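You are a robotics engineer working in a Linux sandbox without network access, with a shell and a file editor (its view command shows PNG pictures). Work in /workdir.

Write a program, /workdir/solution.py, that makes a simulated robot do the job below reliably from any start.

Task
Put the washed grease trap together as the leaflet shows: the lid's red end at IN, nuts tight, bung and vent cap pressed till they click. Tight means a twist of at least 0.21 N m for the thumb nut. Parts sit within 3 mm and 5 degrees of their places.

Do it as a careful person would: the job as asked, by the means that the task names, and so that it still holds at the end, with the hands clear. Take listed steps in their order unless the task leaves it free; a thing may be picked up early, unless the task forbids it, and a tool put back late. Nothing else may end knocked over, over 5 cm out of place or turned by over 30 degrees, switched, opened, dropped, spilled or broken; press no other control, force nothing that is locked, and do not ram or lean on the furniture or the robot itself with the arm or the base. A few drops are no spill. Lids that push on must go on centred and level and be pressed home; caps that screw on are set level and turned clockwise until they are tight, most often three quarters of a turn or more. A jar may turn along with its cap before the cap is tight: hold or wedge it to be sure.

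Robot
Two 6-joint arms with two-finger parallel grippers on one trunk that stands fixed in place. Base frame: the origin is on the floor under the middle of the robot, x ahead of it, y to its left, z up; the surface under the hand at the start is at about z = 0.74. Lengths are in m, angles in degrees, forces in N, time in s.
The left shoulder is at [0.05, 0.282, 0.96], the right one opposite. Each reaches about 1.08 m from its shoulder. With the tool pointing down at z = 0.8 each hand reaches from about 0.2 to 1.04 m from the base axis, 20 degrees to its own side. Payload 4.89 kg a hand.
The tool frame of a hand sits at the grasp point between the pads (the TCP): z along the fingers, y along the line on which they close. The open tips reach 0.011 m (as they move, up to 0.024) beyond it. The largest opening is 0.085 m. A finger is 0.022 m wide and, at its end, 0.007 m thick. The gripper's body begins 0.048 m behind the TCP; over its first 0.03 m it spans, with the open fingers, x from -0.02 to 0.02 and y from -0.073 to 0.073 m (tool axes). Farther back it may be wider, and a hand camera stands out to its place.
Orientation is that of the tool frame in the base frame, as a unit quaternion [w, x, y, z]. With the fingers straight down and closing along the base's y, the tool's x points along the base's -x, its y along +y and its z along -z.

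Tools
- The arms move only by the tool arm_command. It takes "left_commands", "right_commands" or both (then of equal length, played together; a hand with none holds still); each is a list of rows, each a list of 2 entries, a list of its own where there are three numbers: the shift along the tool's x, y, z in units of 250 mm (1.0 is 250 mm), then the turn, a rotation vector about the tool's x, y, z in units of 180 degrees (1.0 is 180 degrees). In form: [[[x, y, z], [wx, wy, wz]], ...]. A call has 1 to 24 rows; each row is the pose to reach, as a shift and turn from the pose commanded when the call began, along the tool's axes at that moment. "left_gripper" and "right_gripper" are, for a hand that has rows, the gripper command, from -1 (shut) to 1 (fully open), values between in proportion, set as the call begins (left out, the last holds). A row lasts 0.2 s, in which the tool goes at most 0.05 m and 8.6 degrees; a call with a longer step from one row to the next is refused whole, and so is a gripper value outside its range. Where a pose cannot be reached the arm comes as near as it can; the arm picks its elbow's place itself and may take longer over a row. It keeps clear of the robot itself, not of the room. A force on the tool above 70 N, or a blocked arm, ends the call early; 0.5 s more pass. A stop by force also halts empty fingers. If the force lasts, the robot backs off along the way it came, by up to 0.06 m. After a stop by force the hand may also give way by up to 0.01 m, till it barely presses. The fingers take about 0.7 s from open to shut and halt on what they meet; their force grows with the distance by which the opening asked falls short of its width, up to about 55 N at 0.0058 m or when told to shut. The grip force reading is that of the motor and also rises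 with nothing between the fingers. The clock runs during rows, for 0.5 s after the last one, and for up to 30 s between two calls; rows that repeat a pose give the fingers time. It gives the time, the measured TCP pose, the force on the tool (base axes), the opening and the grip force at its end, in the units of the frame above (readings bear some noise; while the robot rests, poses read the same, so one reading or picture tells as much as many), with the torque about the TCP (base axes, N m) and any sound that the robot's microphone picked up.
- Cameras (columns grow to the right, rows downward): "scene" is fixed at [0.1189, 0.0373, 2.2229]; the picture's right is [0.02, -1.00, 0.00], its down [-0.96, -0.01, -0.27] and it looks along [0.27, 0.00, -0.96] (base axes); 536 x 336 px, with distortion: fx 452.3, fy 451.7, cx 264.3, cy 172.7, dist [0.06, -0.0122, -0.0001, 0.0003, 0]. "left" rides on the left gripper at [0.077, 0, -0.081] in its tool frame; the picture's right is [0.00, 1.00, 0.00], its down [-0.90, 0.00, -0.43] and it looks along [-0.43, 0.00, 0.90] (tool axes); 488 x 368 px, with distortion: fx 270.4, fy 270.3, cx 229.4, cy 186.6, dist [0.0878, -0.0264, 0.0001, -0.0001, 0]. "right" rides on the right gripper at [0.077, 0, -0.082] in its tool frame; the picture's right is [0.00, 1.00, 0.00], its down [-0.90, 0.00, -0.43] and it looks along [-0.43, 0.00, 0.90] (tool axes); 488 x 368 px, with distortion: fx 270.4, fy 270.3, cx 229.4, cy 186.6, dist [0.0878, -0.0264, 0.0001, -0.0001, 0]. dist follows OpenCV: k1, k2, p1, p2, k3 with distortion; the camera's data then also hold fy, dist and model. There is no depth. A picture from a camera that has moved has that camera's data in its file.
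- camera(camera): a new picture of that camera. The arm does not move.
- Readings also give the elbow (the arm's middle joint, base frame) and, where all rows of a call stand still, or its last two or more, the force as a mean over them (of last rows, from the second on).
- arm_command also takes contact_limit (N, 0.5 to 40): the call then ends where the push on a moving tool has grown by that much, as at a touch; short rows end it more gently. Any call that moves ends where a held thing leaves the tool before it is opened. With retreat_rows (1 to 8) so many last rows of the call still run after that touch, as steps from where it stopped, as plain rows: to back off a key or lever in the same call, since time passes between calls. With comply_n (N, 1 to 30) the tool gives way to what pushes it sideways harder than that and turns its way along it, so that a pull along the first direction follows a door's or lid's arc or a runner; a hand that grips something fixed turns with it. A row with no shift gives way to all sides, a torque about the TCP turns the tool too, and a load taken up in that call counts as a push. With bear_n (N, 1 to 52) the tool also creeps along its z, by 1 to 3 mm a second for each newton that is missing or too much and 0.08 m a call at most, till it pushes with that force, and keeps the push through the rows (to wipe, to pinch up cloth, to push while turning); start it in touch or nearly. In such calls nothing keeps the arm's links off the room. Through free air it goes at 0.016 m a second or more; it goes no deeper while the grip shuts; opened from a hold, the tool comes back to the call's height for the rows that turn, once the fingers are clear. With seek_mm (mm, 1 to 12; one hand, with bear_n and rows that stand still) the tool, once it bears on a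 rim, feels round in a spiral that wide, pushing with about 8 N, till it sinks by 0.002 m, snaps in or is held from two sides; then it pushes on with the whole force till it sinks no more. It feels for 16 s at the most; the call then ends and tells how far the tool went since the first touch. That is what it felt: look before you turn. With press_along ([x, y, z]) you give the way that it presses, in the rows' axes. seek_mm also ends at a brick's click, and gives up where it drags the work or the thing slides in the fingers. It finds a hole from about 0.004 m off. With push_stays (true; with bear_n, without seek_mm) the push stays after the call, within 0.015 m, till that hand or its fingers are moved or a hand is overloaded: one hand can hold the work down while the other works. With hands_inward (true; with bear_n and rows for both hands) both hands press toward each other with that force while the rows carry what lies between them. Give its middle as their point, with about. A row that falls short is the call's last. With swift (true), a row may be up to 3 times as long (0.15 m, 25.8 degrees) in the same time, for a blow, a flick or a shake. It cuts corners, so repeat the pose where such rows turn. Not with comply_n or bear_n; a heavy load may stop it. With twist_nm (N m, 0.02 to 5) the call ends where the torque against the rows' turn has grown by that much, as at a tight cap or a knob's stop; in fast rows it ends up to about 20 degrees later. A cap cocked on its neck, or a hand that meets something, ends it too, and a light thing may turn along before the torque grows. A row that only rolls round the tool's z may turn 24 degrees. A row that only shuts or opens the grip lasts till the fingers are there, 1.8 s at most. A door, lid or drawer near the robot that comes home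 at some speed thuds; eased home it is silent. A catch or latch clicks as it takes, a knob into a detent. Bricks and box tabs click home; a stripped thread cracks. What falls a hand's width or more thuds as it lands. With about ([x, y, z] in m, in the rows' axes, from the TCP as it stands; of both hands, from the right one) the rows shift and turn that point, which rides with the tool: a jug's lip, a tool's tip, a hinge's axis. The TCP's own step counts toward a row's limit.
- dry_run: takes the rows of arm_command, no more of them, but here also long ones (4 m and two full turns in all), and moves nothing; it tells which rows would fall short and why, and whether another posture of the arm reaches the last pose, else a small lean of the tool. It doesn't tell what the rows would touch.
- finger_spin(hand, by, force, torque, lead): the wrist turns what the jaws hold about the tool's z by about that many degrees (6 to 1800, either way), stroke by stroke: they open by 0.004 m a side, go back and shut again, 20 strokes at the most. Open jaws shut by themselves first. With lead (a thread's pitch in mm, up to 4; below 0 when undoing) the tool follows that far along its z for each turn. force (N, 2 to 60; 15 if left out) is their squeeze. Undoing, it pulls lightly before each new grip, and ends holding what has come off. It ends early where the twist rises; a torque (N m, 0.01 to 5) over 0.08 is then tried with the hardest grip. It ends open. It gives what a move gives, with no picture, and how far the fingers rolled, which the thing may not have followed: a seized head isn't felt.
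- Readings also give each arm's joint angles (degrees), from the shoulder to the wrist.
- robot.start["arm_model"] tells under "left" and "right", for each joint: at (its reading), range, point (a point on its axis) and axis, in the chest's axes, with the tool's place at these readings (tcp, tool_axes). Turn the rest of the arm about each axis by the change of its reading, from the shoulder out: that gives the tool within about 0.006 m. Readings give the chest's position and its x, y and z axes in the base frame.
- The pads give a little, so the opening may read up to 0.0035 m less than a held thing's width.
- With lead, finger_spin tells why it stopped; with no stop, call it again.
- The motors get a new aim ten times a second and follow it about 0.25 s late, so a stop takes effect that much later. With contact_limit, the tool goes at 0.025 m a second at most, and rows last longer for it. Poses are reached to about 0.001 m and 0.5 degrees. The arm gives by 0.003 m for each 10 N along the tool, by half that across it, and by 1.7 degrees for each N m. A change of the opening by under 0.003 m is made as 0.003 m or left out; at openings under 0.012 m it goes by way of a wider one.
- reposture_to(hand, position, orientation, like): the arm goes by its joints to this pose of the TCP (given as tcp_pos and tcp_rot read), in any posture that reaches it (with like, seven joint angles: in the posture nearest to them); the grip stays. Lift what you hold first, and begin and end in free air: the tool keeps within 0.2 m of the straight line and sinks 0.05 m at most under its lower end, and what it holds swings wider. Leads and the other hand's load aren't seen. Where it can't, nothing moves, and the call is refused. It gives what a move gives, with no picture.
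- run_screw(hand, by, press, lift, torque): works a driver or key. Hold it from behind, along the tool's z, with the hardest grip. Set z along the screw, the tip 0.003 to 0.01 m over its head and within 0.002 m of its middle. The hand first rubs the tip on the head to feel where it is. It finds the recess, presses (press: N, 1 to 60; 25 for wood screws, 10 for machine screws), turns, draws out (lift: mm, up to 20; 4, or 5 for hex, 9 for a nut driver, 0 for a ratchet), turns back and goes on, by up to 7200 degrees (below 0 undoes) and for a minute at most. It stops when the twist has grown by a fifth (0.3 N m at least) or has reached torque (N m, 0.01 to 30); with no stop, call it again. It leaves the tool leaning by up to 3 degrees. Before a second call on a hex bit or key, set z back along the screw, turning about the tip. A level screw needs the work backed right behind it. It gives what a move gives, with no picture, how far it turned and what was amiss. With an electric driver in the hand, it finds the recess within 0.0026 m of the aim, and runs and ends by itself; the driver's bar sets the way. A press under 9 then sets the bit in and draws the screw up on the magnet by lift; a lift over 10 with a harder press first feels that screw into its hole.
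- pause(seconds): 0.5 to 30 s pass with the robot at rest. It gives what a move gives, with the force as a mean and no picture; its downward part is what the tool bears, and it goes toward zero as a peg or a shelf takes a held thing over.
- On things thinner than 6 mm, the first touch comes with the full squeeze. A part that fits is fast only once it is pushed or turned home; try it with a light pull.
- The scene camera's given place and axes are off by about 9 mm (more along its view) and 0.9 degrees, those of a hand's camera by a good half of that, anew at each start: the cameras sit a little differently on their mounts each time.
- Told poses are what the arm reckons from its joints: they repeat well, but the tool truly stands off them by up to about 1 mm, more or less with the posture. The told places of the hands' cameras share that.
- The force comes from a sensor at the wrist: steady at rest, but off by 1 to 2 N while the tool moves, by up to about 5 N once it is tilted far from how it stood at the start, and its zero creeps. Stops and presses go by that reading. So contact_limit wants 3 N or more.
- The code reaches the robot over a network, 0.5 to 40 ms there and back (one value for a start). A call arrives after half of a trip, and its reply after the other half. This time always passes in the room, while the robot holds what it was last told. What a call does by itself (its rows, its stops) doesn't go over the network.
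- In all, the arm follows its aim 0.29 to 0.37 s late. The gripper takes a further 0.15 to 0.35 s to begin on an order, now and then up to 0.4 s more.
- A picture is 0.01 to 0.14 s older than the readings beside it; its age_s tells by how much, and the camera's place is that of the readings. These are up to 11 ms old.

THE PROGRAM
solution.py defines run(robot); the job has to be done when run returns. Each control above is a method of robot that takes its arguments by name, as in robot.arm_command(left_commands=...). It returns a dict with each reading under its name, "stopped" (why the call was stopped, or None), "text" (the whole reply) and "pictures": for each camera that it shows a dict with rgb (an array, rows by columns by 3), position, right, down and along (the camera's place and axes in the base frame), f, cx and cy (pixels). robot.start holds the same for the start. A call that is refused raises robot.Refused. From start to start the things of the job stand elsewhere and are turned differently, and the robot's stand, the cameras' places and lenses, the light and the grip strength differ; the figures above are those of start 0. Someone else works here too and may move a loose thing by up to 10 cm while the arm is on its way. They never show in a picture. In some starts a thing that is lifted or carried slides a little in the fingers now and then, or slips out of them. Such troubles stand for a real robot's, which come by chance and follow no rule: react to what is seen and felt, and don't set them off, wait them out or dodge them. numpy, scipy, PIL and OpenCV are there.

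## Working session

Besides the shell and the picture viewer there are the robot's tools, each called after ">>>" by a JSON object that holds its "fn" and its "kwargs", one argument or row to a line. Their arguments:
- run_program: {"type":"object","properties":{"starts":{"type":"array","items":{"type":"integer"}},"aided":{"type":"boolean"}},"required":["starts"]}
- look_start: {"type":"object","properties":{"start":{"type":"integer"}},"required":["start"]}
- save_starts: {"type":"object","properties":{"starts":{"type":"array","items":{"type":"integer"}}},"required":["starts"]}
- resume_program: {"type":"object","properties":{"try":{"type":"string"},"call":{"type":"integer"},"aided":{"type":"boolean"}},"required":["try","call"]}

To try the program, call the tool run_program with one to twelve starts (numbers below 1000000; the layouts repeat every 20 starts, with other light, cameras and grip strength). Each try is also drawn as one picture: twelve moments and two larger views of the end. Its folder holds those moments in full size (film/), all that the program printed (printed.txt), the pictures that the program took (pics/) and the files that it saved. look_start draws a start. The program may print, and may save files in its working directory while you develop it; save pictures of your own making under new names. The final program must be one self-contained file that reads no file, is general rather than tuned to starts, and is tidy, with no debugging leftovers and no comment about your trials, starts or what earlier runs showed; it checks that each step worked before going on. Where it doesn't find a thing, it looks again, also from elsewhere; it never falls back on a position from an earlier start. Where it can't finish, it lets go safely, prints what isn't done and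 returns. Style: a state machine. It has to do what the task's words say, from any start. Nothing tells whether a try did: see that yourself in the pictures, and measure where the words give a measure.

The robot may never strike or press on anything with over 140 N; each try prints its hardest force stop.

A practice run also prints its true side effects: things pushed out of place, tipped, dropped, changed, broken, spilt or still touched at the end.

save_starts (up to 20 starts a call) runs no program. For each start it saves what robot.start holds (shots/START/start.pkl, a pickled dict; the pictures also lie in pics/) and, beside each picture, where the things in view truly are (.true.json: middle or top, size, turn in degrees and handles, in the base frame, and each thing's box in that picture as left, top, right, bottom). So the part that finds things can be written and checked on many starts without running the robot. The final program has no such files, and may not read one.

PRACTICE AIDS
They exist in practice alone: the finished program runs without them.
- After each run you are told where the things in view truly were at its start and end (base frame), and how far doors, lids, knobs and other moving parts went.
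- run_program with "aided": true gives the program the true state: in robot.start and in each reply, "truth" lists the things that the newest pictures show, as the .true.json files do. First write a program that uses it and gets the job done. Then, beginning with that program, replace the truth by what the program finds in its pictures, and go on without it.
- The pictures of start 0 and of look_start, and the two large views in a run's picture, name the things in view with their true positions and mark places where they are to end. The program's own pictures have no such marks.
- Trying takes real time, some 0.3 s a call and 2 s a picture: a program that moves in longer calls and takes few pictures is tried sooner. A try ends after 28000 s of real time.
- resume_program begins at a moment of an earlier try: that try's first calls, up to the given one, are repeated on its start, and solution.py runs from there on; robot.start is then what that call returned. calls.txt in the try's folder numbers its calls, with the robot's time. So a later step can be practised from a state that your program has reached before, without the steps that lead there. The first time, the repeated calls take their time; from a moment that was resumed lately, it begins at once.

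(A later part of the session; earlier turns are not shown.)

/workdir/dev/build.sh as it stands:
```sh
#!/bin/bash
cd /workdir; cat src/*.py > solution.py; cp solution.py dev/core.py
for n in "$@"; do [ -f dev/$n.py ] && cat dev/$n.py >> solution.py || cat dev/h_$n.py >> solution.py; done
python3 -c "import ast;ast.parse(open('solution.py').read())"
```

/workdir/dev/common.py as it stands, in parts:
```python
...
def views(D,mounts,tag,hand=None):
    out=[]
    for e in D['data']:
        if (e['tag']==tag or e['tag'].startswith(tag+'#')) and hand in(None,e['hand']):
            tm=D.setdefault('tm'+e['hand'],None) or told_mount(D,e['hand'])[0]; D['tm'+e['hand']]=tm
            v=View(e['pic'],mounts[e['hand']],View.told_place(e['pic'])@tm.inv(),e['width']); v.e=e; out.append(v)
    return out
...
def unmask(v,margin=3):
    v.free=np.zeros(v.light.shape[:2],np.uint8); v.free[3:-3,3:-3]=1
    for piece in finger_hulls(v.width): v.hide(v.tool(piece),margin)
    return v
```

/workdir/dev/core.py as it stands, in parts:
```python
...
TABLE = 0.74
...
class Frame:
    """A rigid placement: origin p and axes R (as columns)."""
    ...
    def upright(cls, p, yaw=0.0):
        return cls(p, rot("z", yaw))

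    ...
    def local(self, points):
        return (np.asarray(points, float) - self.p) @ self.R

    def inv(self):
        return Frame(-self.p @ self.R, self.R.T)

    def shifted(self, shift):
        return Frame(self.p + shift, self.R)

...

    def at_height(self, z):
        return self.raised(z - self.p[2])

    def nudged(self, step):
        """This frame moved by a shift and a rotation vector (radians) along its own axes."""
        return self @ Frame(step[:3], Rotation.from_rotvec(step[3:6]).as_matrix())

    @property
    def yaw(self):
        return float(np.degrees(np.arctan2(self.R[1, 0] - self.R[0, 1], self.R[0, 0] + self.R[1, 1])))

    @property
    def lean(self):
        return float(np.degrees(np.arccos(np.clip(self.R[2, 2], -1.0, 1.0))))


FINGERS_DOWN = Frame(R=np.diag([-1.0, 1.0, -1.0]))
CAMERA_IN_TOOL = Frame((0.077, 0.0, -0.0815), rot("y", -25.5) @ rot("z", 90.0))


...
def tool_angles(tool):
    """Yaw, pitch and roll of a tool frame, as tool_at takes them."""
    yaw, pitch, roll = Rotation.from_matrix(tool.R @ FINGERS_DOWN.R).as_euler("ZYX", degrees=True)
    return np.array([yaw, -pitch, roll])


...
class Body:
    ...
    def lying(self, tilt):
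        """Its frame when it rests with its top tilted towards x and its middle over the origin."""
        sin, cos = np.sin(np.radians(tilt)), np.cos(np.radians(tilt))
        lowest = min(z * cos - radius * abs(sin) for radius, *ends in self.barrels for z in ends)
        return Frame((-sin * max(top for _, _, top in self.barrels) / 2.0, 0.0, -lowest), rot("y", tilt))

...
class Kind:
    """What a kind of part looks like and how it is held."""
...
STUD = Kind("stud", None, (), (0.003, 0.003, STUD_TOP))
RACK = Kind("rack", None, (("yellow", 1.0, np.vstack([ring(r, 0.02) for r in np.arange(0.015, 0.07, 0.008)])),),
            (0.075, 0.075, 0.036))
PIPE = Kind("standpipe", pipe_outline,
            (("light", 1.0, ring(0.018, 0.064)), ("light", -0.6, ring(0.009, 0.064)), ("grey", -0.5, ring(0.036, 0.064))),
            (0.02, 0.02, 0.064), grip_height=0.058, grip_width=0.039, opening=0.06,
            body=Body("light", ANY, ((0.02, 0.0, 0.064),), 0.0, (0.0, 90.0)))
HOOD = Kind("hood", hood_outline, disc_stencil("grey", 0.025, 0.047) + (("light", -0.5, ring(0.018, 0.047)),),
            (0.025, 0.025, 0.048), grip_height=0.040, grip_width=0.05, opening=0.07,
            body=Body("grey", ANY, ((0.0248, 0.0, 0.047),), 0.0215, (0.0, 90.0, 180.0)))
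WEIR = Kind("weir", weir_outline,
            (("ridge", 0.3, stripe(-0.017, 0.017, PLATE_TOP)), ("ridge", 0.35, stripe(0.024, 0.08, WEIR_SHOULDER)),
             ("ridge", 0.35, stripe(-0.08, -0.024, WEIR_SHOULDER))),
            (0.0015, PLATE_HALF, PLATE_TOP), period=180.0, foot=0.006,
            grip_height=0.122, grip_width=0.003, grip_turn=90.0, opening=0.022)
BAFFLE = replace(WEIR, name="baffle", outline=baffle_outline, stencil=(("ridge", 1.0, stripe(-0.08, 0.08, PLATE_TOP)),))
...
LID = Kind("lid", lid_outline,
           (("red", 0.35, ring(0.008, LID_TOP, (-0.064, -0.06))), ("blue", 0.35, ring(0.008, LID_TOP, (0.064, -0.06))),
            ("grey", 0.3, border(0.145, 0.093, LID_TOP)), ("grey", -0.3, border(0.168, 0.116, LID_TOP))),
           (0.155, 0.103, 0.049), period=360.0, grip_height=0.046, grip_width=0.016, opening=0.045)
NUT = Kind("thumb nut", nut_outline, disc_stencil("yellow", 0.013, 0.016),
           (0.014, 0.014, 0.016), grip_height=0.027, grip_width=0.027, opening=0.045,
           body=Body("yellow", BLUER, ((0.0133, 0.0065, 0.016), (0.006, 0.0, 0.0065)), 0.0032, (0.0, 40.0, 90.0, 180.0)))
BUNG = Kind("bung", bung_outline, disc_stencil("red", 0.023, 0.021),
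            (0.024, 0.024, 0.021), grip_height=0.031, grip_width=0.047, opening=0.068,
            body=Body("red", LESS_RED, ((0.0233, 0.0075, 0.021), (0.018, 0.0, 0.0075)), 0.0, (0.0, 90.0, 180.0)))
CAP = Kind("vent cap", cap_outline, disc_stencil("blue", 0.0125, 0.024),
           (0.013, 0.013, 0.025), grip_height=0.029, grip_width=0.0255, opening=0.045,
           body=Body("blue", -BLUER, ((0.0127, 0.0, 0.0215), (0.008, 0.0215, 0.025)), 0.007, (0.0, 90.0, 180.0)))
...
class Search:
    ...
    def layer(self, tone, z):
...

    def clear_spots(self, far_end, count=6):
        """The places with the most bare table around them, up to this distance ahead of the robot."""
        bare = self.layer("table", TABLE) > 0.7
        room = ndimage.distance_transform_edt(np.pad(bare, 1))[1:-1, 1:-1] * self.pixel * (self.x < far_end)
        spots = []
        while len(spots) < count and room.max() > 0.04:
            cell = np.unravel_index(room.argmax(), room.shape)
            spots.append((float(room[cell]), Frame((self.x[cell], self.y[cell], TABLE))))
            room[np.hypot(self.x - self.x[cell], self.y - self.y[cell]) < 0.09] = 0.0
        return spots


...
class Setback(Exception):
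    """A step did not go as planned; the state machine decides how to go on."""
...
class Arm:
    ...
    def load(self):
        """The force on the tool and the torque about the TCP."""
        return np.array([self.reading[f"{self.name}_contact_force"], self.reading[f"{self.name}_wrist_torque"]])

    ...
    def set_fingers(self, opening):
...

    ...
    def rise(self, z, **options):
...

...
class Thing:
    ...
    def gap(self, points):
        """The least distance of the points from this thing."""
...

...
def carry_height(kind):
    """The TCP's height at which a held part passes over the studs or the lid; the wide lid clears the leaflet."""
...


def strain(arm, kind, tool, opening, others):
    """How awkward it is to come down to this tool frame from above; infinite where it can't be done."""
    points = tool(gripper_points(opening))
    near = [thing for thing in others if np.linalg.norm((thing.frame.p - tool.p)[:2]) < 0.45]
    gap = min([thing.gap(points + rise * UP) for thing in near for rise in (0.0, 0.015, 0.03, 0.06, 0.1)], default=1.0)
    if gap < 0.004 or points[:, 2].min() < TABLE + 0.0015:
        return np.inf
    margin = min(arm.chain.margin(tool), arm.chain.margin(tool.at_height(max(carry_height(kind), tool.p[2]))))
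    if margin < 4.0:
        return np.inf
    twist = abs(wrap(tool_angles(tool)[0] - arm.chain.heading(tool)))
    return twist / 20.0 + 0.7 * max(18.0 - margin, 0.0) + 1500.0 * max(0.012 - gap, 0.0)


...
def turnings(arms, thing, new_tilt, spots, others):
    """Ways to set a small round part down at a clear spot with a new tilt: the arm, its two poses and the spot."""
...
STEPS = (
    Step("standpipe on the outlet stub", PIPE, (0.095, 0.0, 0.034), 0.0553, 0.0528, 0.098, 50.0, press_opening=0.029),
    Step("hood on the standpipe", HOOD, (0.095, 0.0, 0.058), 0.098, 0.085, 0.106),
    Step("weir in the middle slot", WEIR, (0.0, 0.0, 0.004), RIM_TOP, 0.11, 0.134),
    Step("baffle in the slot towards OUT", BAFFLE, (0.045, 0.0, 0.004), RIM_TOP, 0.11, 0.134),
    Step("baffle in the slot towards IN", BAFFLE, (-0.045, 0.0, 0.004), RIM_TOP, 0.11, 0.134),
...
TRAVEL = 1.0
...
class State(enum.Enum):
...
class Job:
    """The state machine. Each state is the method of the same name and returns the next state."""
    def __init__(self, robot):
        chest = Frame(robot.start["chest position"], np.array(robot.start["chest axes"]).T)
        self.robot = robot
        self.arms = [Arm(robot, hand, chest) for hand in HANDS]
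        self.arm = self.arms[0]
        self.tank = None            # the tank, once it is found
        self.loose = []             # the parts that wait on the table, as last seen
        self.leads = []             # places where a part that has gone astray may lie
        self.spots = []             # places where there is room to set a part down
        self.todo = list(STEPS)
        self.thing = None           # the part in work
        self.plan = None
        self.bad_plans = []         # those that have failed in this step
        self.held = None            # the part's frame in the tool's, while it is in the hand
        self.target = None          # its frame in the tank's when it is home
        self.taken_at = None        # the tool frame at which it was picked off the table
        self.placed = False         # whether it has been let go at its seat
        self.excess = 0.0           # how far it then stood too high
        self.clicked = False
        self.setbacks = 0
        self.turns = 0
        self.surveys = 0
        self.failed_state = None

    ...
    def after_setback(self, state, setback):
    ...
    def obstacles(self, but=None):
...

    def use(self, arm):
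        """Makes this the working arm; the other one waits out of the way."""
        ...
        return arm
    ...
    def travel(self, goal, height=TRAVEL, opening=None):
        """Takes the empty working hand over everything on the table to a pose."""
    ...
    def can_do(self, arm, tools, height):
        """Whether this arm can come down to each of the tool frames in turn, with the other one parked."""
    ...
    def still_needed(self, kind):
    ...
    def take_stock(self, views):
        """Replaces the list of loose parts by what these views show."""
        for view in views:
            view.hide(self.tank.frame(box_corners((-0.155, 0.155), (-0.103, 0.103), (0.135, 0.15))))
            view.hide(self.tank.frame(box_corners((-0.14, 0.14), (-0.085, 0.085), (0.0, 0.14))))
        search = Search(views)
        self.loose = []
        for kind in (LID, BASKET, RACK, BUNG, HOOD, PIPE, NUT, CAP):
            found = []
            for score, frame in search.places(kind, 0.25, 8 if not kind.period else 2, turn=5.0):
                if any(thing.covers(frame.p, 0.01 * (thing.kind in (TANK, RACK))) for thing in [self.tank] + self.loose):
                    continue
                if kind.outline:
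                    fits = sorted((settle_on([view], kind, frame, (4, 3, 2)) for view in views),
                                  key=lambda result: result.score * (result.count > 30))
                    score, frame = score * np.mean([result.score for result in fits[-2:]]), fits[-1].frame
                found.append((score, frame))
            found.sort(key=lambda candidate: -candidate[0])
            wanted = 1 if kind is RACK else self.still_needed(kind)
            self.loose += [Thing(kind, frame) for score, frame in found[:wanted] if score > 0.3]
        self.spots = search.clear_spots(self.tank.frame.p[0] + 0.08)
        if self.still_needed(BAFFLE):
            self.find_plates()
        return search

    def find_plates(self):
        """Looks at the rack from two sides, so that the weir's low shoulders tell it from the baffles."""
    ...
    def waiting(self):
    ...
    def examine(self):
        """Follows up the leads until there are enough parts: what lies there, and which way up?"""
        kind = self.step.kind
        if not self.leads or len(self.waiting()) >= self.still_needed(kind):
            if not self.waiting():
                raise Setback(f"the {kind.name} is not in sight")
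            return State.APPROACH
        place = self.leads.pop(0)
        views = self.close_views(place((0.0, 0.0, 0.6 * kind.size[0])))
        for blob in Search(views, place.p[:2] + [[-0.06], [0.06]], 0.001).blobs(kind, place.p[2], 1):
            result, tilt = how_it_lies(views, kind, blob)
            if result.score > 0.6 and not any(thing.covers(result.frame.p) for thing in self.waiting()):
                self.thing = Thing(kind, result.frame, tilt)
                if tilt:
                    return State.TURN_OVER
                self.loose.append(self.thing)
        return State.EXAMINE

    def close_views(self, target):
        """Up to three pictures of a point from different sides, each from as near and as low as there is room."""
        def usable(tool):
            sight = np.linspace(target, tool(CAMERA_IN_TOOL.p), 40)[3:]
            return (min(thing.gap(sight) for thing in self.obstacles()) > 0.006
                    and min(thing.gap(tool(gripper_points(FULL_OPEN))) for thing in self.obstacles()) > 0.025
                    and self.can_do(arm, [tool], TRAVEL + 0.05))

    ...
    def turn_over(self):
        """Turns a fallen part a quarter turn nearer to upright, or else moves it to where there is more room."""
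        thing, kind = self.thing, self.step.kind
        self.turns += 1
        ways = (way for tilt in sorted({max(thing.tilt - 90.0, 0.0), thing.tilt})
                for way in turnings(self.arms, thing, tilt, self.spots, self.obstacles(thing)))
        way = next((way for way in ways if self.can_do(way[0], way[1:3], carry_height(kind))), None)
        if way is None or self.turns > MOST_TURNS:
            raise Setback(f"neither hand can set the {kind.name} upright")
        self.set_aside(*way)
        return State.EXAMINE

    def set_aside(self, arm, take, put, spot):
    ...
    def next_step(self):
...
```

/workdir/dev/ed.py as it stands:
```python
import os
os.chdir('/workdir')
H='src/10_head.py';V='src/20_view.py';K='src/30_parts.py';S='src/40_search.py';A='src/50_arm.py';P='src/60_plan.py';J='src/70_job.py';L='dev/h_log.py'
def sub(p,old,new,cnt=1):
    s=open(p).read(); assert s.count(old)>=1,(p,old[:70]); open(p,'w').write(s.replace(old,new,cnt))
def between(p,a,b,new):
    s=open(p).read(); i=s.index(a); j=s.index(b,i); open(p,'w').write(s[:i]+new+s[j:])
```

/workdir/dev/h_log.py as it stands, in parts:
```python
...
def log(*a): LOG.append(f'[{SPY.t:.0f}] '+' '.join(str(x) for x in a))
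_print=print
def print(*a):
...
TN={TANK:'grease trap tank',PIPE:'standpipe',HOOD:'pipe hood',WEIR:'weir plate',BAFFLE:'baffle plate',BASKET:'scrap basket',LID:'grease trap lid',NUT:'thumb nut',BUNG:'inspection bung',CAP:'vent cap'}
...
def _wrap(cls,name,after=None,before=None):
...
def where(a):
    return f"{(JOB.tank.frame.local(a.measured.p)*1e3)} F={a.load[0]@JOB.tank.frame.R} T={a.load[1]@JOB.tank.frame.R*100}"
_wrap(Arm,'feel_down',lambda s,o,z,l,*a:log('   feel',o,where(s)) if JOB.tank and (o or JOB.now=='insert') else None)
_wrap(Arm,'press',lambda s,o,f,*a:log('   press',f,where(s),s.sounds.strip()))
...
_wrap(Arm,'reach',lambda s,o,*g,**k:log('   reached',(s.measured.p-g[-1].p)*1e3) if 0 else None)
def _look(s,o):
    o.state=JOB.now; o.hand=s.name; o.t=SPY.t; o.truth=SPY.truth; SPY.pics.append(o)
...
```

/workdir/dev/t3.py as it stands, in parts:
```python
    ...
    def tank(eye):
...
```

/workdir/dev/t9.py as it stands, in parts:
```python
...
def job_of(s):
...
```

View /workdir/dev/a.png

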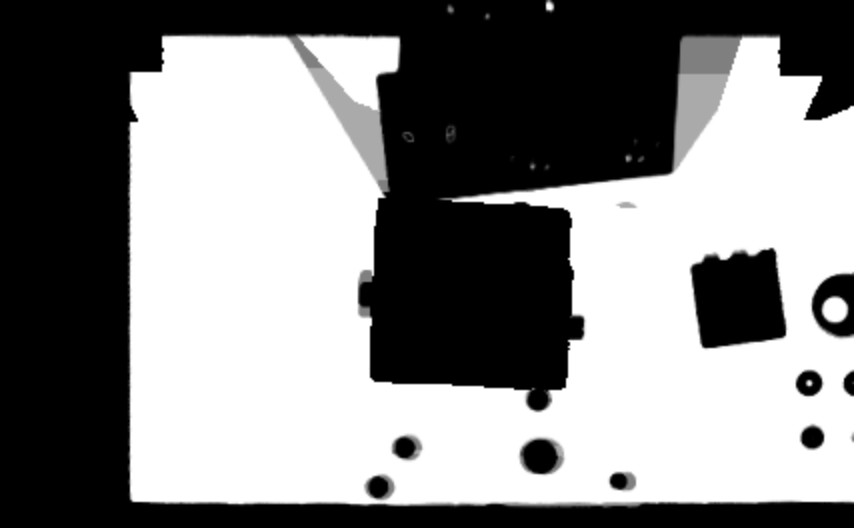

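```bash
cd /workdir; cat > /tmp/e.py <<'E'
from ed import *
sub(K,'''RACK = Kind(''','''WALL = Kind("wall", None, (), (0.6, 0.01, 1.0), period=180.0)
RACK = Kind(''')
sub(S,'''    def clear_spots(self, far_end, count=6):
        """The places with the most bare table around them, up to this distance ahead of the robot."""
        bare = self.layer("table", TABLE) > 0.7
        room = ndimage.distance_transform_edt(np.pad(bare, 1))[1:-1, 1:-1] * self.pixel * (self.x < far_end)
''','''    @property
    def bare(self):
        return self.layer("table", TABLE) > 0.7

    def left_end(self):
        """How far to the left the table reaches."""
        return float(self.y[0, self.bare.mean(axis=0) > 0.15].max(initial=0.0))

    def clear_spots(self, far_end, count=6):
        """The places with the most bare table around them, up to this distance ahead of the robot."""
        room = ndimage.distance_transform_edt(np.pad(self.bare, 1))[1:-1, 1:-1] * self.pixel * (self.x < far_end)
''')
sub(J,'''        self.todo = list(STEPS)
''','''        self.wall = None            # the end of the table, past which a leaning hand must not go
        self.todo = list(STEPS)
''')
sub(J,'''        if self.still_needed(BAFFLE):
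            self.find_plates()
''','''        self.wall = Thing(WALL, Frame((self.tank.frame.p[0], search.left_end() - 0.03, TABLE)))
        if self.still_needed(BAFFLE):
            self.find_plates()
''')
sub(J,"self.spots, self.obstacles(thing)))","self.spots, self.obstacles(thing) + [self.wall]))")
sub(J,"for thing in self.obstacles()) > 0.025","for thing in self.obstacles() + [self.wall]) > 0.025")
sub(J,'''        kind = self.step.kind
        self.travel(take.raised''','''        kind = self.step.kind
        self.use(arm)
        self.travel(take.raised''')
sub(L,"def _look(s,o):",'''_hil=how_it_lies
def how_it_lies(views,kind,place):
    v=JOB.verbose; JOB.verbose=False; r,t=_hil(views,kind,place); JOB.verbose=v
    c=[q for q in SPY.truth if q['name']==TN[kind]]; e=''
    if c: q=min(c,key=lambda q:np.linalg.norm(r.frame.p-q['centre'])); e=f"err {(r.frame.p-q['centre'])[:2]*1e3} true tilt {q['tilt']} z {q['centre'][2]}"
    log(f'   lies {kind.name} {t} {r.score:.2f}/{r.count} at {r.frame.p*1e3} yaw {r.frame.yaw:.0f} views {len(views)}',e)
    views[0].lies=(kind.name,len(views),place.p,t,r.frame.p,r.frame.R)
    return r,t
_wrap(Job,'set_aside',before=lambda s,a,t,p,sp:log('   turn',a.name,tool_angles(t),tool_angles(p),sp.p*1e3))
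def _look(s,o):''')
sub(L,"log('   feel',o,where(s)) if JOB.tank and (o or JOB.now=='insert')","log('   feel',o,where(s),f'aim {(z-TABLE)*1e3:.1f}') if JOB.tank and (o or JOB.now=='insert')")
E
dev/py /tmp/e.py
cat > dev/x2.py <<'E'
def machine(J,state,until):
    while state not in until:
        try: state=getattr(J,state.name.lower())()
        except (Setback,J.robot.Refused) as e: print(f'{J.step.kind.name}: {e}'); state=J.after_setback(state,e)
    return state
def tip(J,thing,new):
    J.thing=thing; J.now='tip'
    way=next((w for w in turnings(J.arms,thing,new,J.spots,J.obstacles(thing)+[J.wall]) if J.can_do(w[0],w[1:3],carry_height(thing.kind))),None)
    if way is None: raise Setback('no tip plan')
    J.set_aside(*way); J.leads=[]
    pose=way[2]@way[1].inv()@thing.frame@thing.kind.body.lying(thing.tilt); ax=pose.R[:,2]
    return Thing(thing.kind,Frame.upright(way[3].p,np.degrees(np.arctan2(ax[1],ax[0]))),new)
def go(J):
    machine(J,State.FIND_TANK,(State.NEXT_STEP,State.WITHDRAW)); n=int(J.tank.frame.p[0]*1e3)%2; res=[]
    for kind,tilts in ((PIPE,(90.,)),(HOOD,(90.,180.)),(NUT,(90.,180.) ),(NUT,(40.,)),(BUNG,(90.,180.)),(CAP,(90.,180.))):
        step=next(s for s in STEPS if s.kind is kind); J.todo=[step]+[s for s in STEPS if s is not step and s.kind not in(WEIR,BAFFLE)]; J.next_step(); J.setbacks=5
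        if not J.waiting(): res.append(kind.name+' missing'); continue
        try:
            plates=[t for t in J.loose if t.kind in(WEIR,BAFFLE)]; ob=Job.obstacles; J.obstacles=lambda but=None:ob(J,but)+PLATES; PLATES.extend(plates)
            th=max(J.waiting(),key=lambda t:t.frame.local(J.tank.frame.p)[0]+abs(t.frame.p[1]-J.tank.frame.p[1])*.3)
            J.use(min(J.arms,key=lambda a:np.linalg.norm(th.frame.p-a.chain.base)))
            v=J.close_views(th.frame((0,0,.01))); th.frame=how_it_lies(v,kind,th.frame)[0].frame
            for t in tilts: th=tip(J,th,t); v=J.close_views(th.frame((0,0,.01))); r,_=how_it_lies(v,kind,th.frame); th.frame=r.frame if _==t else th.frame
        except Setback as e:
            print('tipping',kind.name,e); J.held=None; J.arm.set_fingers(kind.opening); J.arm.rise(TRAVEL)
        J.thing=th; st=machine(J,State.SURVEY,(State.APPROACH,State.WITHDRAW))
        T=[t['tilt'] for t in SPY.truth if t['name']==TN[kind]]; res.append(f'{kind.name[-4:]} {st.name[:3]} turns={J.turns} {T}')
    _print(res)
    J.todo=[s for s in STEPS if s.kind in(LID,CAP)]; machine(J,State.NEXT_STEP,(State.END,))
PLATES=[]
E
dev/build.sh log res x2
```

```text
(no output)
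```

>>> {"fn": "run_program", "kwargs": {
  "starts": [408,405,409,412,419,415],
  "aided": true
}}

```text
start 408: the program ran to its end; ended at 49 s after 30 calls; force stops 0; side effects: none; picture: runs/025_start408/film.png
truly, at the start (base frame, m): grease trap tank middle [0.473, 0.267, 0.819], turned -93.0 degrees; baffle plate middle [0.549, -0.168, 0.811], turned -111.0 degrees; weir plate middle [0.564, -0.129, 0.811], turned -111.0 degrees; baffle plate middle [0.535, -0.206, 0.811], turned -111.0 degrees; scrap basket middle [0.491, 0.005, 0.787], turned 104.0 degrees; standpipe middle [0.338, -0.206, 0.772], turned 87.0 degrees; pipe hood middle [0.286, -0.107, 0.764], turned -4.0 degrees; grease trap lid middle [0.393, 0.603, 0.764], turned 1.0 degrees; thumb nut middle [0.271, 0.388, 0.748], turned 153.0 degrees; thumb nut middle [0.321, 0.218, 0.748], turned 27.0 degrees; thumb nut middle [0.254, 0.267, 0.748], turned 180.0 degrees; thumb nut middle [0.319, 0.159, 0.748], turned -178.0 degrees; inspection bung middle [0.286, 0.1, 0.75], turned 82.0 degrees; vent cap middle [0.239, 0.163, 0.752], turned -166.0 degrees; baffle holder middle [0.55, -0.167, 0.758], turned -111.0 degrees; grease trap leaflet middle [0.733, 0.19, 0.873], turned -85.0 degrees
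truly, at the end (base frame, m): grease trap tank middle [0.473, 0.267, 0.819], turned -93.0 degrees; baffle plate middle [0.549, -0.168, 0.811], turned -111.0 degrees; weir plate middle [0.564, -0.129, 0.811], turned -111.0 degrees; baffle plate middle [0.535, -0.206, 0.811], turned -111.0 degrees; scrap basket middle [0.491, 0.005, 0.787], turned 104.0 degrees; standpipe middle [0.338, -0.206, 0.772], turned 87.0 degrees; pipe hood middle [0.286, -0.107, 0.764], turned -4.0 degrees; grease trap lid middle [0.393, 0.603, 0.764], turned 1.0 degrees; thumb nut middle [0.271, 0.388, 0.748], turned 153.0 degrees; thumb nut middle [0.321, 0.218, 0.748], turned 27.0 degrees; thumb nut middle [0.254, 0.267, 0.748], turned 180.0 degrees; thumb nut middle [0.319, 0.159, 0.748], turned -178.0 degrees; inspection bung middle [0.286, 0.1, 0.75], turned 82.0 degrees; vent cap middle [0.239, 0.163, 0.752], turned -166.0 degrees; baffle holder middle [0.55, -0.167, 0.758], turned -111.0 degrees; filter cup middle [0.485, -0.32, 0.755], turned -90.0 degrees
ies(v,kind,th.frame)[0].frame
                                                   ~~~~~~~~~~~^^^^^^^^^^^^^^^^^
  File "solution.py", line 1847, in how_it_lies
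    v=JOB.verbose; JOB.verbose=False; r,t=_hil(views,kind,place); JOB.verbose=v
                                          ~~~~^^^^^^^^^^^^^^^^^^
  File "solution.py", line 678, in how_it_lies
    options.append((fit(views, shape, Frame.upright(place.p, heading),
                    ~~~^^^^^^^^^^^^^^^^^^^^^^^^^^^^^^^^^^^^^^^^^^^^^^^
                        leeway(0.006, 0.006, yaw=15.0 * lies), (9, 6, 4, 3, 2, 2)), tilt))
                        ^^^^^^^^^^^^^^^^^^^^^^^^^^^^^^^^^^^^^^^^^^^^^^^^^^^^^^^^^^
  File "solution.py", line 1820, in fit
    r=_fit(views,shape,frame,freedom,*a,**k)
  File "solution.py", line 348, in fit
    weights = np.concatenate([m.weights for m in matches])
ValueError: need at least one array to concatenate

start 405: the program ran to its end; ended at 49 s after 30 calls; force stops 0; side effects: none; picture: runs/025_start405/film.png
truly, at the start (base frame, m): grease trap tank middle [0.523, 0.133, 0.819], turned -90.0 degrees; baffle plate middle [0.566, -0.252, 0.811], turned -122.0 degrees; weir plate middle [0.588, -0.216, 0.811], turned -122.0 degrees; baffle plate middle [0.544, -0.286, 0.811], turned -122.0 degrees; scrap basket middle [0.446, -0.09, 0.787], turned -92.0 degrees; standpipe middle [0.395, -0.242, 0.772], turned -1.0 degrees; pipe hood middle [0.322, -0.283, 0.764], turned -85.0 degrees; grease trap lid middle [0.534, 0.467, 0.764], turned 3.0 degrees; thumb nut middle [0.305, 0.298, 0.748], turned 167.0 degrees; thumb nut middle [0.354, 0.233, 0.748], turned 120.0 degrees; thumb nut middle [0.37, 0.175, 0.748], turned -120.0 degrees; thumb nut middle [0.377, 0.087, 0.748], turned 120.0 degrees; inspection bung middle [0.341, 0.008, 0.75], turned 93.0 degrees; vent cap middle [0.296, -0.119, 0.752], turned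 -12.0 degrees; baffle holder middle [0.567, -0.25, 0.758], turned -122.0 degrees; grease trap leaflet middle [0.78, 0.121, 0.873], turned -89.0 degrees
truly, at the end (base frame, m): grease trap tank middle [0.523, 0.133, 0.819], turned -90.0 degrees; baffle plate middle [0.566, -0.252, 0.811], turned -122.0 degrees; weir plate middle [0.588, -0.216, 0.811], turned -122.0 degrees; baffle plate middle [0.544, -0.286, 0.811], turned -122.0 degrees; scrap basket middle [0.446, -0.09, 0.787], turned -92.0 degrees; standpipe middle [0.395, -0.242, 0.772], turned -1.0 degrees; pipe hood middle [0.322, -0.283, 0.764], turned -85.0 degrees; grease trap lid middle [0.534, 0.467, 0.764], turned 3.0 degrees; thumb nut middle [0.305, 0.298, 0.748], turned 167.0 degrees; thumb nut middle [0.354, 0.233, 0.748], turned 120.0 degrees; thumb nut middle [0.37, 0.175, 0.748], turned -120.0 degrees; thumb nut middle [0.377, 0.087, 0.748], turned 120.0 degrees; inspection bung middle [0.341, 0.008, 0.75], turned 93.0 degrees; vent cap middle [0.296, -0.119, 0.752], turned -12.0 degrees; baffle holder middle [0.567, -0.25, 0.758], turned -122.0 degrees; filter cup middle [0.535, -0.42, 0.755], turned -90.0 degrees
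ies(v,kind,th.frame)[0].frame
                                                   ~~~~~~~~~~~^^^^^^^^^^^^^^^^^
  File "solution.py", line 1847, in how_it_lies
    v=JOB.verbose; JOB.verbose=False; r,t=_hil(views,kind,place); JOB.verbose=v
                                          ~~~~^^^^^^^^^^^^^^^^^^
  File "solution.py", line 678, in how_it_lies
    options.append((fit(views, shape, Frame.upright(place.p, heading),
                    ~~~^^^^^^^^^^^^^^^^^^^^^^^^^^^^^^^^^^^^^^^^^^^^^^^
                        leeway(0.006, 0.006, yaw=15.0 * lies), (9, 6, 4, 3, 2, 2)), tilt))
                        ^^^^^^^^^^^^^^^^^^^^^^^^^^^^^^^^^^^^^^^^^^^^^^^^^^^^^^^^^^
  File "solution.py", line 1820, in fit
    r=_fit(views,shape,frame,freedom,*a,**k)
  File "solution.py", line 348, in fit
    weights = np.concatenate([m.weights for m in matches])
ValueError: need at least one array to concatenate

start 409: the program ran to its end; ended at 49 s after 30 calls; force stops 0; side effects: none; picture: runs/025_start409/film.png
truly, at the start (base frame, m): grease trap tank middle [0.741, 0.149, 0.819], turned 179.0 degrees; baffle plate middle [0.829, -0.26, 0.811], turned -105.0 degrees; weir plate middle [0.84, -0.22, 0.811], turned -105.0 degrees; baffle plate middle [0.819, -0.299, 0.811], turned -105.0 degrees; scrap basket middle [0.794, -0.068, 0.787], turned 1.0 degrees; standpipe middle [0.478, -0.094, 0.772], turned 59.0 degrees; pipe hood middle [0.622, -0.111, 0.764], turned 166.0 degrees; grease trap lid middle [0.662, 0.449, 0.764], turned 73.0 degrees; thumb nut middle [0.467, 0.27, 0.748], turned -98.0 degrees; thumb nut middle [0.497, 0.216, 0.748], turned -28.0 degrees; thumb nut middle [0.521, 0.164, 0.748], turned 90.0 degrees; thumb nut middle [0.517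, 0.096, 0.748], turned -67.0 degrees; inspection bung middle [0.51, 0.01, 0.75], turned 89.0 degrees; vent cap middle [0.705, -0.036, 0.752], turned 56.0 degrees; knurled nut middle [0.545, -0.38, 0.749], turned 90.0 degrees; bearing ring middle [0.625, -0.38, 0.744], turned -90.0 degrees
truly, at the end (base frame, m): grease trap tank middle [0.741, 0.149, 0.819], turned 179.0 degrees; baffle plate middle [0.829, -0.26, 0.811], turned -105.0 degrees; weir plate middle [0.84, -0.22, 0.811], turned -105.0 degrees; baffle plate middle [0.819, -0.299, 0.811], turned -105.0 degrees; scrap basket middle [0.794, -0.068, 0.787], turned 1.0 degrees; standpipe middle [0.478, -0.094, 0.772], turned 59.0 degrees; pipe hood middle [0.622, -0.111, 0.764], turned 166.0 degrees; grease trap lid middle [0.662, 0.449, 0.764], turned 73.0 degrees; thumb nut middle [0.467, 0.27, 0.748], turned -98.0 degrees; thumb nut middle [0.497, 0.216, 0.748], turned -28.0 degrees; thumb nut middle [0.521, 0.164, 0.748], turned 90.0 degrees; thumb nut middle [0.517, 0.096, 0.748], turned -67.0 degrees; inspection bung middle [0.51, 0.01, 0.75], turned 89.0 degrees; vent cap middle [0.705, -0.036, 0.752], turned 56.0 degrees; baffle holder middle [0.83, -0.258, 0.758], turned -105.0 degrees; filter cup middle [0.735, -0.42, 0.755], turned -90.0 degrees
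ies(v,kind,th.frame)[0].frame
                                                   ~~~~~~~~~~~^^^^^^^^^^^^^^^^^
  File "solution.py", line 1847, in how_it_lies
    v=JOB.verbose; JOB.verbose=False; r,t=_hil(views,kind,place); JOB.verbose=v
                                          ~~~~^^^^^^^^^^^^^^^^^^
  File "solution.py", line 678, in how_it_lies
    options.append((fit(views, shape, Frame.upright(place.p, heading),
                    ~~~^^^^^^^^^^^^^^^^^^^^^^^^^^^^^^^^^^^^^^^^^^^^^^^
                        leeway(0.006, 0.006, yaw=15.0 * lies), (9, 6, 4, 3, 2, 2)), tilt))
                        ^^^^^^^^^^^^^^^^^^^^^^^^^^^^^^^^^^^^^^^^^^^^^^^^^^^^^^^^^^
  File "solution.py", line 1820, in fit
    r=_fit(views,shape,frame,freedom,*a,**k)
  File "solution.py", line 348, in fit
    weights = np.concatenate([m.weights for m in matches])
ValueError: need at least one array to concatenate

start 412: the program ran to its end; ended at 49 s after 30 calls; force stops 0; side effects: none; picture: runs/025_start412/film.png
truly, at the start (base frame, m): grease trap tank middle [0.672, 0.301, 0.819], turned -86.0 degrees; baffle plate middle [0.579, -0.086, 0.811], turned -96.0 degrees; weir plate middle [0.584, -0.044, 0.811], turned -96.0 degrees; baffle plate middle [0.575, -0.126, 0.811], turned -96.0 degrees; scrap basket middle [0.581, 0.064, 0.787], turned 91.0 degrees; standpipe middle [0.417, -0.125, 0.772], turned -140.0 degrees; pipe hood middle [0.441, 0.027, 0.764], turned 113.0 degrees; grease trap lid middle [0.623, 0.611, 0.764], turned -3.0 degrees; thumb nut middle [0.398, 0.445, 0.748], turned -108.0 degrees; thumb nut middle [0.486, 0.4, 0.748], turned 61.0 degrees; thumb nut middle [0.521, 0.212, 0.748], turned -179.0 degrees; thumb nut middle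 [0.496, 0.327, 0.748], turned -157.0 degrees; inspection bung middle [0.431, 0.296, 0.75], turned 102.0 degrees; vent cap middle [0.393, 0.111, 0.752], turned -56.0 degrees; baffle holder middle [0.58, -0.084, 0.758], turned -96.0 degrees; bearing ring middle [0.525, -0.23, 0.744], turned -90.0 degrees
truly, at the end (base frame, m): grease trap tank middle [0.672, 0.301, 0.819], turned -86.0 degrees; baffle plate middle [0.579, -0.086, 0.811], turned -96.0 degrees; weir plate middle [0.584, -0.044, 0.811], turned -96.0 degrees; baffle plate middle [0.575, -0.126, 0.811], turned -96.0 degrees; scrap basket middle [0.581, 0.064, 0.787], turned 91.0 degrees; standpipe middle [0.417, -0.125, 0.772], turned -140.0 degrees; pipe hood middle [0.441, 0.027, 0.764], turned 113.0 degrees; grease trap lid middle [0.623, 0.611, 0.764], turned -3.0 degrees; thumb nut middle [0.398, 0.445, 0.748], turned -108.0 degrees; thumb nut middle [0.486, 0.4, 0.748], turned 61.0 degrees; thumb nut middle [0.521, 0.212, 0.748], turned -179.0 degrees; thumb nut middle [0.496, 0.327, 0.748], turned -157.0 degrees; inspection bung middle [0.431, 0.296, 0.75], turned 102.0 degrees; vent cap middle [0.393, 0.111, 0.752], turned -56.0 degrees; baffle holder middle [0.58, -0.084, 0.758], turned -96.0 degrees; bearing ring middle [0.525, -0.23, 0.744], turned -90.0 degrees
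ies(v,kind,th.frame)[0].frame
                                                   ~~~~~~~~~~~^^^^^^^^^^^^^^^^^
  File "solution.py", line 1847, in how_it_lies
    v=JOB.verbose; JOB.verbose=False; r,t=_hil(views,kind,place); JOB.verbose=v
                                          ~~~~^^^^^^^^^^^^^^^^^^
  File "solution.py", line 678, in how_it_lies
    options.append((fit(views, shape, Frame.upright(place.p, heading),
                    ~~~^^^^^^^^^^^^^^^^^^^^^^^^^^^^^^^^^^^^^^^^^^^^^^^
                        leeway(0.006, 0.006, yaw=15.0 * lies), (9, 6, 4, 3, 2, 2)), tilt))
                        ^^^^^^^^^^^^^^^^^^^^^^^^^^^^^^^^^^^^^^^^^^^^^^^^^^^^^^^^^^
  File "solution.py", line 1820, in fit
    r=_fit(views,shape,frame,freedom,*a,**k)
  File "solution.py", line 348, in fit
    weights = np.concatenate([m.weights for m in matches])
ValueError: need at least one array to concatenate

start 419: the program ran to its end; ended at 48 s after 30 calls; force stops 0; side effects: none; picture: runs/025_start419/film.png
truly, at the start (base frame, m): grease trap tank middle [0.435, 0.17, 0.819], turned -89.0 degrees; baffle plate middle [0.566, -0.21, 0.811], turned -62.0 degrees; weir plate middle [0.546, -0.173, 0.811], turned -62.0 degrees; baffle plate middle [0.585, -0.245, 0.811], turned -62.0 degrees; scrap basket middle [0.454, -0.064, 0.787], turned -92.0 degrees; standpipe middle [0.328, -0.154, 0.772], turned 15.0 degrees; pipe hood middle [0.317, -0.262, 0.764], turned -141.0 degrees; grease trap lid middle [0.445, 0.515, 0.764], turned -1.0 degrees; thumb nut middle [0.25, 0.365, 0.748], turned 67.0 degrees; thumb nut middle [0.291, 0.276, 0.748], turned 50.0 degrees; thumb nut middle [0.29, 0.215, 0.748], turned -141.0 degrees; thumb nut middle [0.249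, 0.155, 0.748], turned 90.0 degrees; inspection bung middle [0.262, 0.006, 0.75], turned 82.0 degrees; vent cap middle [0.233, -0.101, 0.752], turned -163.0 degrees; grease trap leaflet middle [0.688, 0.123, 0.873], turned -84.0 degrees; baffle holder middle [0.565, -0.208, 0.758], turned -62.0 degrees
truly, at the end (base frame, m): grease trap tank middle [0.435, 0.17, 0.819], turned -89.0 degrees; baffle plate middle [0.566, -0.21, 0.811], turned -62.0 degrees; weir plate middle [0.546, -0.173, 0.811], turned -62.0 degrees; baffle plate middle [0.585, -0.245, 0.811], turned -62.0 degrees; scrap basket middle [0.454, -0.064, 0.787], turned -92.0 degrees; standpipe middle [0.328, -0.154, 0.772], turned 15.0 degrees; pipe hood middle [0.317, -0.262, 0.764], turned -141.0 degrees; grease trap lid middle [0.445, 0.515, 0.764], turned -1.0 degrees; thumb nut middle [0.25, 0.365, 0.748], turned 67.0 degrees; thumb nut middle [0.291, 0.276, 0.748], turned 50.0 degrees; thumb nut middle [0.29, 0.215, 0.748], turned -141.0 degrees; thumb nut middle [0.249, 0.155, 0.748], turned 90.0 degrees; inspection bung middle [0.262, 0.006, 0.75], turned 82.0 degrees; vent cap middle [0.233, -0.101, 0.752], turned -163.0 degrees; baffle holder middle [0.565, -0.208, 0.758], turned -62.0 degrees; filter cup middle [0.485, -0.37, 0.755], turned -90.0 degrees
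ies(v,kind,th.frame)[0].frame
                                                   ~~~~~~~~~~~^^^^^^^^^^^^^^^^^
  File "solution.py", line 1847, in how_it_lies
    v=JOB.verbose; JOB.verbose=False; r,t=_hil(views,kind,place); JOB.verbose=v
                                          ~~~~^^^^^^^^^^^^^^^^^^
  File "solution.py", line 678, in how_it_lies
    options.append((fit(views, shape, Frame.upright(place.p, heading),
                    ~~~^^^^^^^^^^^^^^^^^^^^^^^^^^^^^^^^^^^^^^^^^^^^^^^
                        leeway(0.006, 0.006, yaw=15.0 * lies), (9, 6, 4, 3, 2, 2)), tilt))
                        ^^^^^^^^^^^^^^^^^^^^^^^^^^^^^^^^^^^^^^^^^^^^^^^^^^^^^^^^^^
  File "solution.py", line 1820, in fit
    r=_fit(views,shape,frame,freedom,*a,**k)
  File "solution.py", line 348, in fit
    weights = np.concatenate([m.weights for m in matches])
ValueError: need at least one array to concatenate

start 415: the program ran to its end; ended at 48 s after 30 calls; force stops 0; side effects: none; picture: runs/025_start415/film.png
truly, at the start (base frame, m): grease trap tank middle [0.632, 0.298, 0.819], turned 55.0 degrees; baffle plate middle [0.685, -0.148, 0.811], turned -82.0 degrees; weir plate middle [0.68, -0.107, 0.811], turned -82.0 degrees; baffle plate middle [0.691, -0.188, 0.811], turned -82.0 degrees; scrap basket middle [0.581, 0.011, 0.787], turned 110.0 degrees; standpipe middle [0.403, -0.065, 0.772], turned -134.0 degrees; pipe hood middle [0.526, -0.157, 0.764], turned -7.0 degrees; grease trap lid middle [0.573, 0.621, 0.764], turned -2.0 degrees; thumb nut middle [0.406, 0.418, 0.748], turned -119.0 degrees; thumb nut middle [0.406, 0.331, 0.748], turned -45.0 degrees; thumb nut middle [0.395, 0.266, 0.748], turned 3.0 degrees; thumb nut middle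 [0.386, 0.207, 0.748], turned 57.0 degrees; inspection bung middle [0.405, 0.137, 0.75], turned 87.0 degrees; vent cap middle [0.379, 0.078, 0.752], turned -30.0 degrees; baffle holder middle [0.685, -0.146, 0.758], turned -82.0 degrees; bearing ring middle [0.525, -0.28, 0.744], turned -90.0 degrees
truly, at the end (base frame, m): grease trap tank middle [0.632, 0.298, 0.819], turned 55.0 degrees; baffle plate middle [0.685, -0.148, 0.811], turned -82.0 degrees; weir plate middle [0.68, -0.107, 0.811], turned -82.0 degrees; baffle plate middle [0.691, -0.188, 0.811], turned -82.0 degrees; scrap basket middle [0.581, 0.011, 0.787], turned 110.0 degrees; standpipe middle [0.403, -0.065, 0.772], turned -134.0 degrees; pipe hood middle [0.526, -0.157, 0.764], turned -7.0 degrees; grease trap lid middle [0.573, 0.621, 0.764], turned -2.0 degrees; thumb nut middle [0.406, 0.418, 0.748], turned -119.0 degrees; thumb nut middle [0.406, 0.331, 0.748], turned -45.0 degrees; thumb nut middle [0.395, 0.266, 0.748], turned 3.0 degrees; thumb nut middle [0.386, 0.207, 0.748], turned 57.0 degrees; inspection bung middle [0.405, 0.137, 0.75], turned 87.0 degrees; vent cap middle [0.379, 0.078, 0.752], turned -30.0 degrees; baffle holder middle [0.685, -0.146, 0.758], turned -82.0 degrees; filter cup middle [0.635, -0.32, 0.755], turned -90.0 degrees
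ies(v,kind,th.frame)[0].frame
                                                   ~~~~~~~~~~~^^^^^^^^^^^^^^^^^
  File "solution.py", line 1847, in how_it_lies
    v=JOB.verbose; JOB.verbose=False; r,t=_hil(views,kind,place); JOB.verbose=v
                                          ~~~~^^^^^^^^^^^^^^^^^^
  File "solution.py", line 678, in how_it_lies
    options.append((fit(views, shape, Frame.upright(place.p, heading),
                    ~~~^^^^^^^^^^^^^^^^^^^^^^^^^^^^^^^^^^^^^^^^^^^^^^^
                        leeway(0.006, 0.006, yaw=15.0 * lies), (9, 6, 4, 3, 2, 2)), tilt))
                        ^^^^^^^^^^^^^^^^^^^^^^^^^^^^^^^^^^^^^^^^^^^^^^^^^^^^^^^^^^
  File "solution.py", line 1820, in fit
    r=_fit(views,shape,frame,freedom,*a,**k)
  File "solution.py", line 348, in fit
    weights = np.concatenate([m.weights for m in matches])
ValueError: need at least one array to concatenate
```

```bash
cd /workdir; cat > /tmp/e.py <<'E'
from ed import *
sub(J,"min(thing.gap(sight) for thing in self.obstacles()) > 0.006","min(thing.gap(sight) for thing in self.obstacles() if not thing.kind.body) > 0.006")
sub('dev/h_res.py',"[-900:]","[-500:]")
E
dev/py /tmp/e.py; dev/build.sh log res x2; cat > /tmp/v.py <<'E'
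from t9 import *
vs=load('021_start402'); J=job_of(2); J.wall=Thing(WALL,Frame((.46,.55,TABLE)))
J.can_do=lambda *a:True; J.look_from=lambda t:t
for p in ((.35,-.03,.748),(.22,.2,.748),(.29,-.3,.76),(.6,.07,.748),(.46,.1,.895)):
    t0=time.time(); print(p,[(t.p.round(2).tolist(),tool_angles(t).round().tolist()) for t in J.close_views(np.array(p))],round(time.time()-t0,1))
views=[unmask(v) for v in vs if 779<v.t<793]
t0=time.time();r,t=how_it_lies(views,NUT,Frame((.35,-.03,TABLE))); print(r.frame.p*1e3,r.score,r.count,t,time.time()-t0)
r,t=how_it_lies(views,NUT,Frame((.28,.168,TABLE))); print(r.frame.p*1e3,r.score,r.count,t)
for k,p in ((BUNG,(.266,-.03)),(CAP,(.229,-.147))): r,t=how_it_lies(views,k,Frame((*p,TABLE))); print(r.frame.p*1e3,r.score,r.count,t)
E
dev/py /tmp/v.py
```

```text
(0.35, -0.03, 0.748) [([0.27, -0.06, 0.96], [22.0, 22.0, -0.0]), ([0.3, 0.03, 0.96], [-53.0, 22.0, 0.0]), ([0.36, -0.11, 0.96], [97.0, 22.0, 0.0])] 0.0
(0.22, 0.2, 0.748) [([0.24, 0.18, 0.85], [-39.0, 5.0, 0.0]), ([0.24, 0.24, 0.91], [-114.0, 22.0, 0.0]), ([0.21, 0.2, 0.86], [36.0, 22.0, 0.0])] 0.1
(0.29, -0.3, 0.76) [([0.08, -0.26, 0.88], [-32.0, 60.0, 19.0]), ([0.29, -0.29, 0.87], [-93.0, 22.0, 0.0]), ([0.27, -0.33, 0.92], [57.0, 22.0, -0.0])] 0.0
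(0.6, 0.07, 0.748) [([0.65, 0.04, 0.84], [-36.0, -13.0, 0.0]), ([0.63, 0.15, 0.96], [-111.0, 22.0, 0.0]), ([0.64, 0.11, 0.9], [39.0, -13.0, -0.0])] 0.0
(0.46, 0.1, 0.895) [([0.45, 0.1, 1.0], [-38.0, 22.0, 0.0]), ([0.46, 0.11, 1.0], [-113.0, 22.0, 0.0]), ([0.45, 0.1, 1.0], [37.0, 22.0, 0.0])] 0.0
[350.93 -26.14 740.  ] 0.7481415871211461 280 180.0 1.1743230819702148
[278.61 167.6  740.  ] 0.8977272727272727 176 40.0
[265.92 -30.59 740.  ] 0.8646616541353384 133 180.0
[ 229.32 -147.46  740.  ] 1.0 108 0.0
```

```bash
cd /workdir; cat > /tmp/e.py <<'E'
from ed import *
sub(K,'''RACK = Kind(''','''LEAFLET = Kind("leaflet", None, (), (0.01, 0.7, 0.28), period=180.0)
RACK = Kind(''')
sub(P,"[:2]) < 0.45]","[:2]) < 0.3 + max(thing.kind.size[:2])]")
sub(J,"        self.wall = None            # the end of the table, past which a leaning hand must not go\n","        self.bounds = []            # the wall and the leaflet, which a low or leaning hand must keep off\n")
sub(J,'''        self.wall = Thing(WALL, Frame((self.tank.frame.p[0], search.left_end() - 0.03, TABLE)))
''','''        self.bounds = [Thing(WALL, Frame((self.tank.frame.p[0], search.left_end() - 0.03, TABLE))),
                       Thing(LEAFLET, self.tank.frame.shifted((0.2, 0.0, 0.0)) @ Frame(R=self.tank.frame.R.T))]
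''')
sub(J,"Thing(LEAFLET, self.tank.frame.shifted((0.2, 0.0, 0.0)) @ Frame(R=self.tank.frame.R.T))","Thing(LEAFLET, Frame(self.tank.frame.p + (0.2, 0.0, 0.0)))")
sub(J,"[self.wall]","self.bounds",2)
sub(J,"            return (min(thing.gap(sight)","            return (tool.lean > 145.0\n                    and min(thing.gap(sight)")
sub('dev/x2.py',"[J.wall]","J.bounds")
E
dev/py /tmp/e.py; dev/build.sh log res x2
```

```text
(no output)
```

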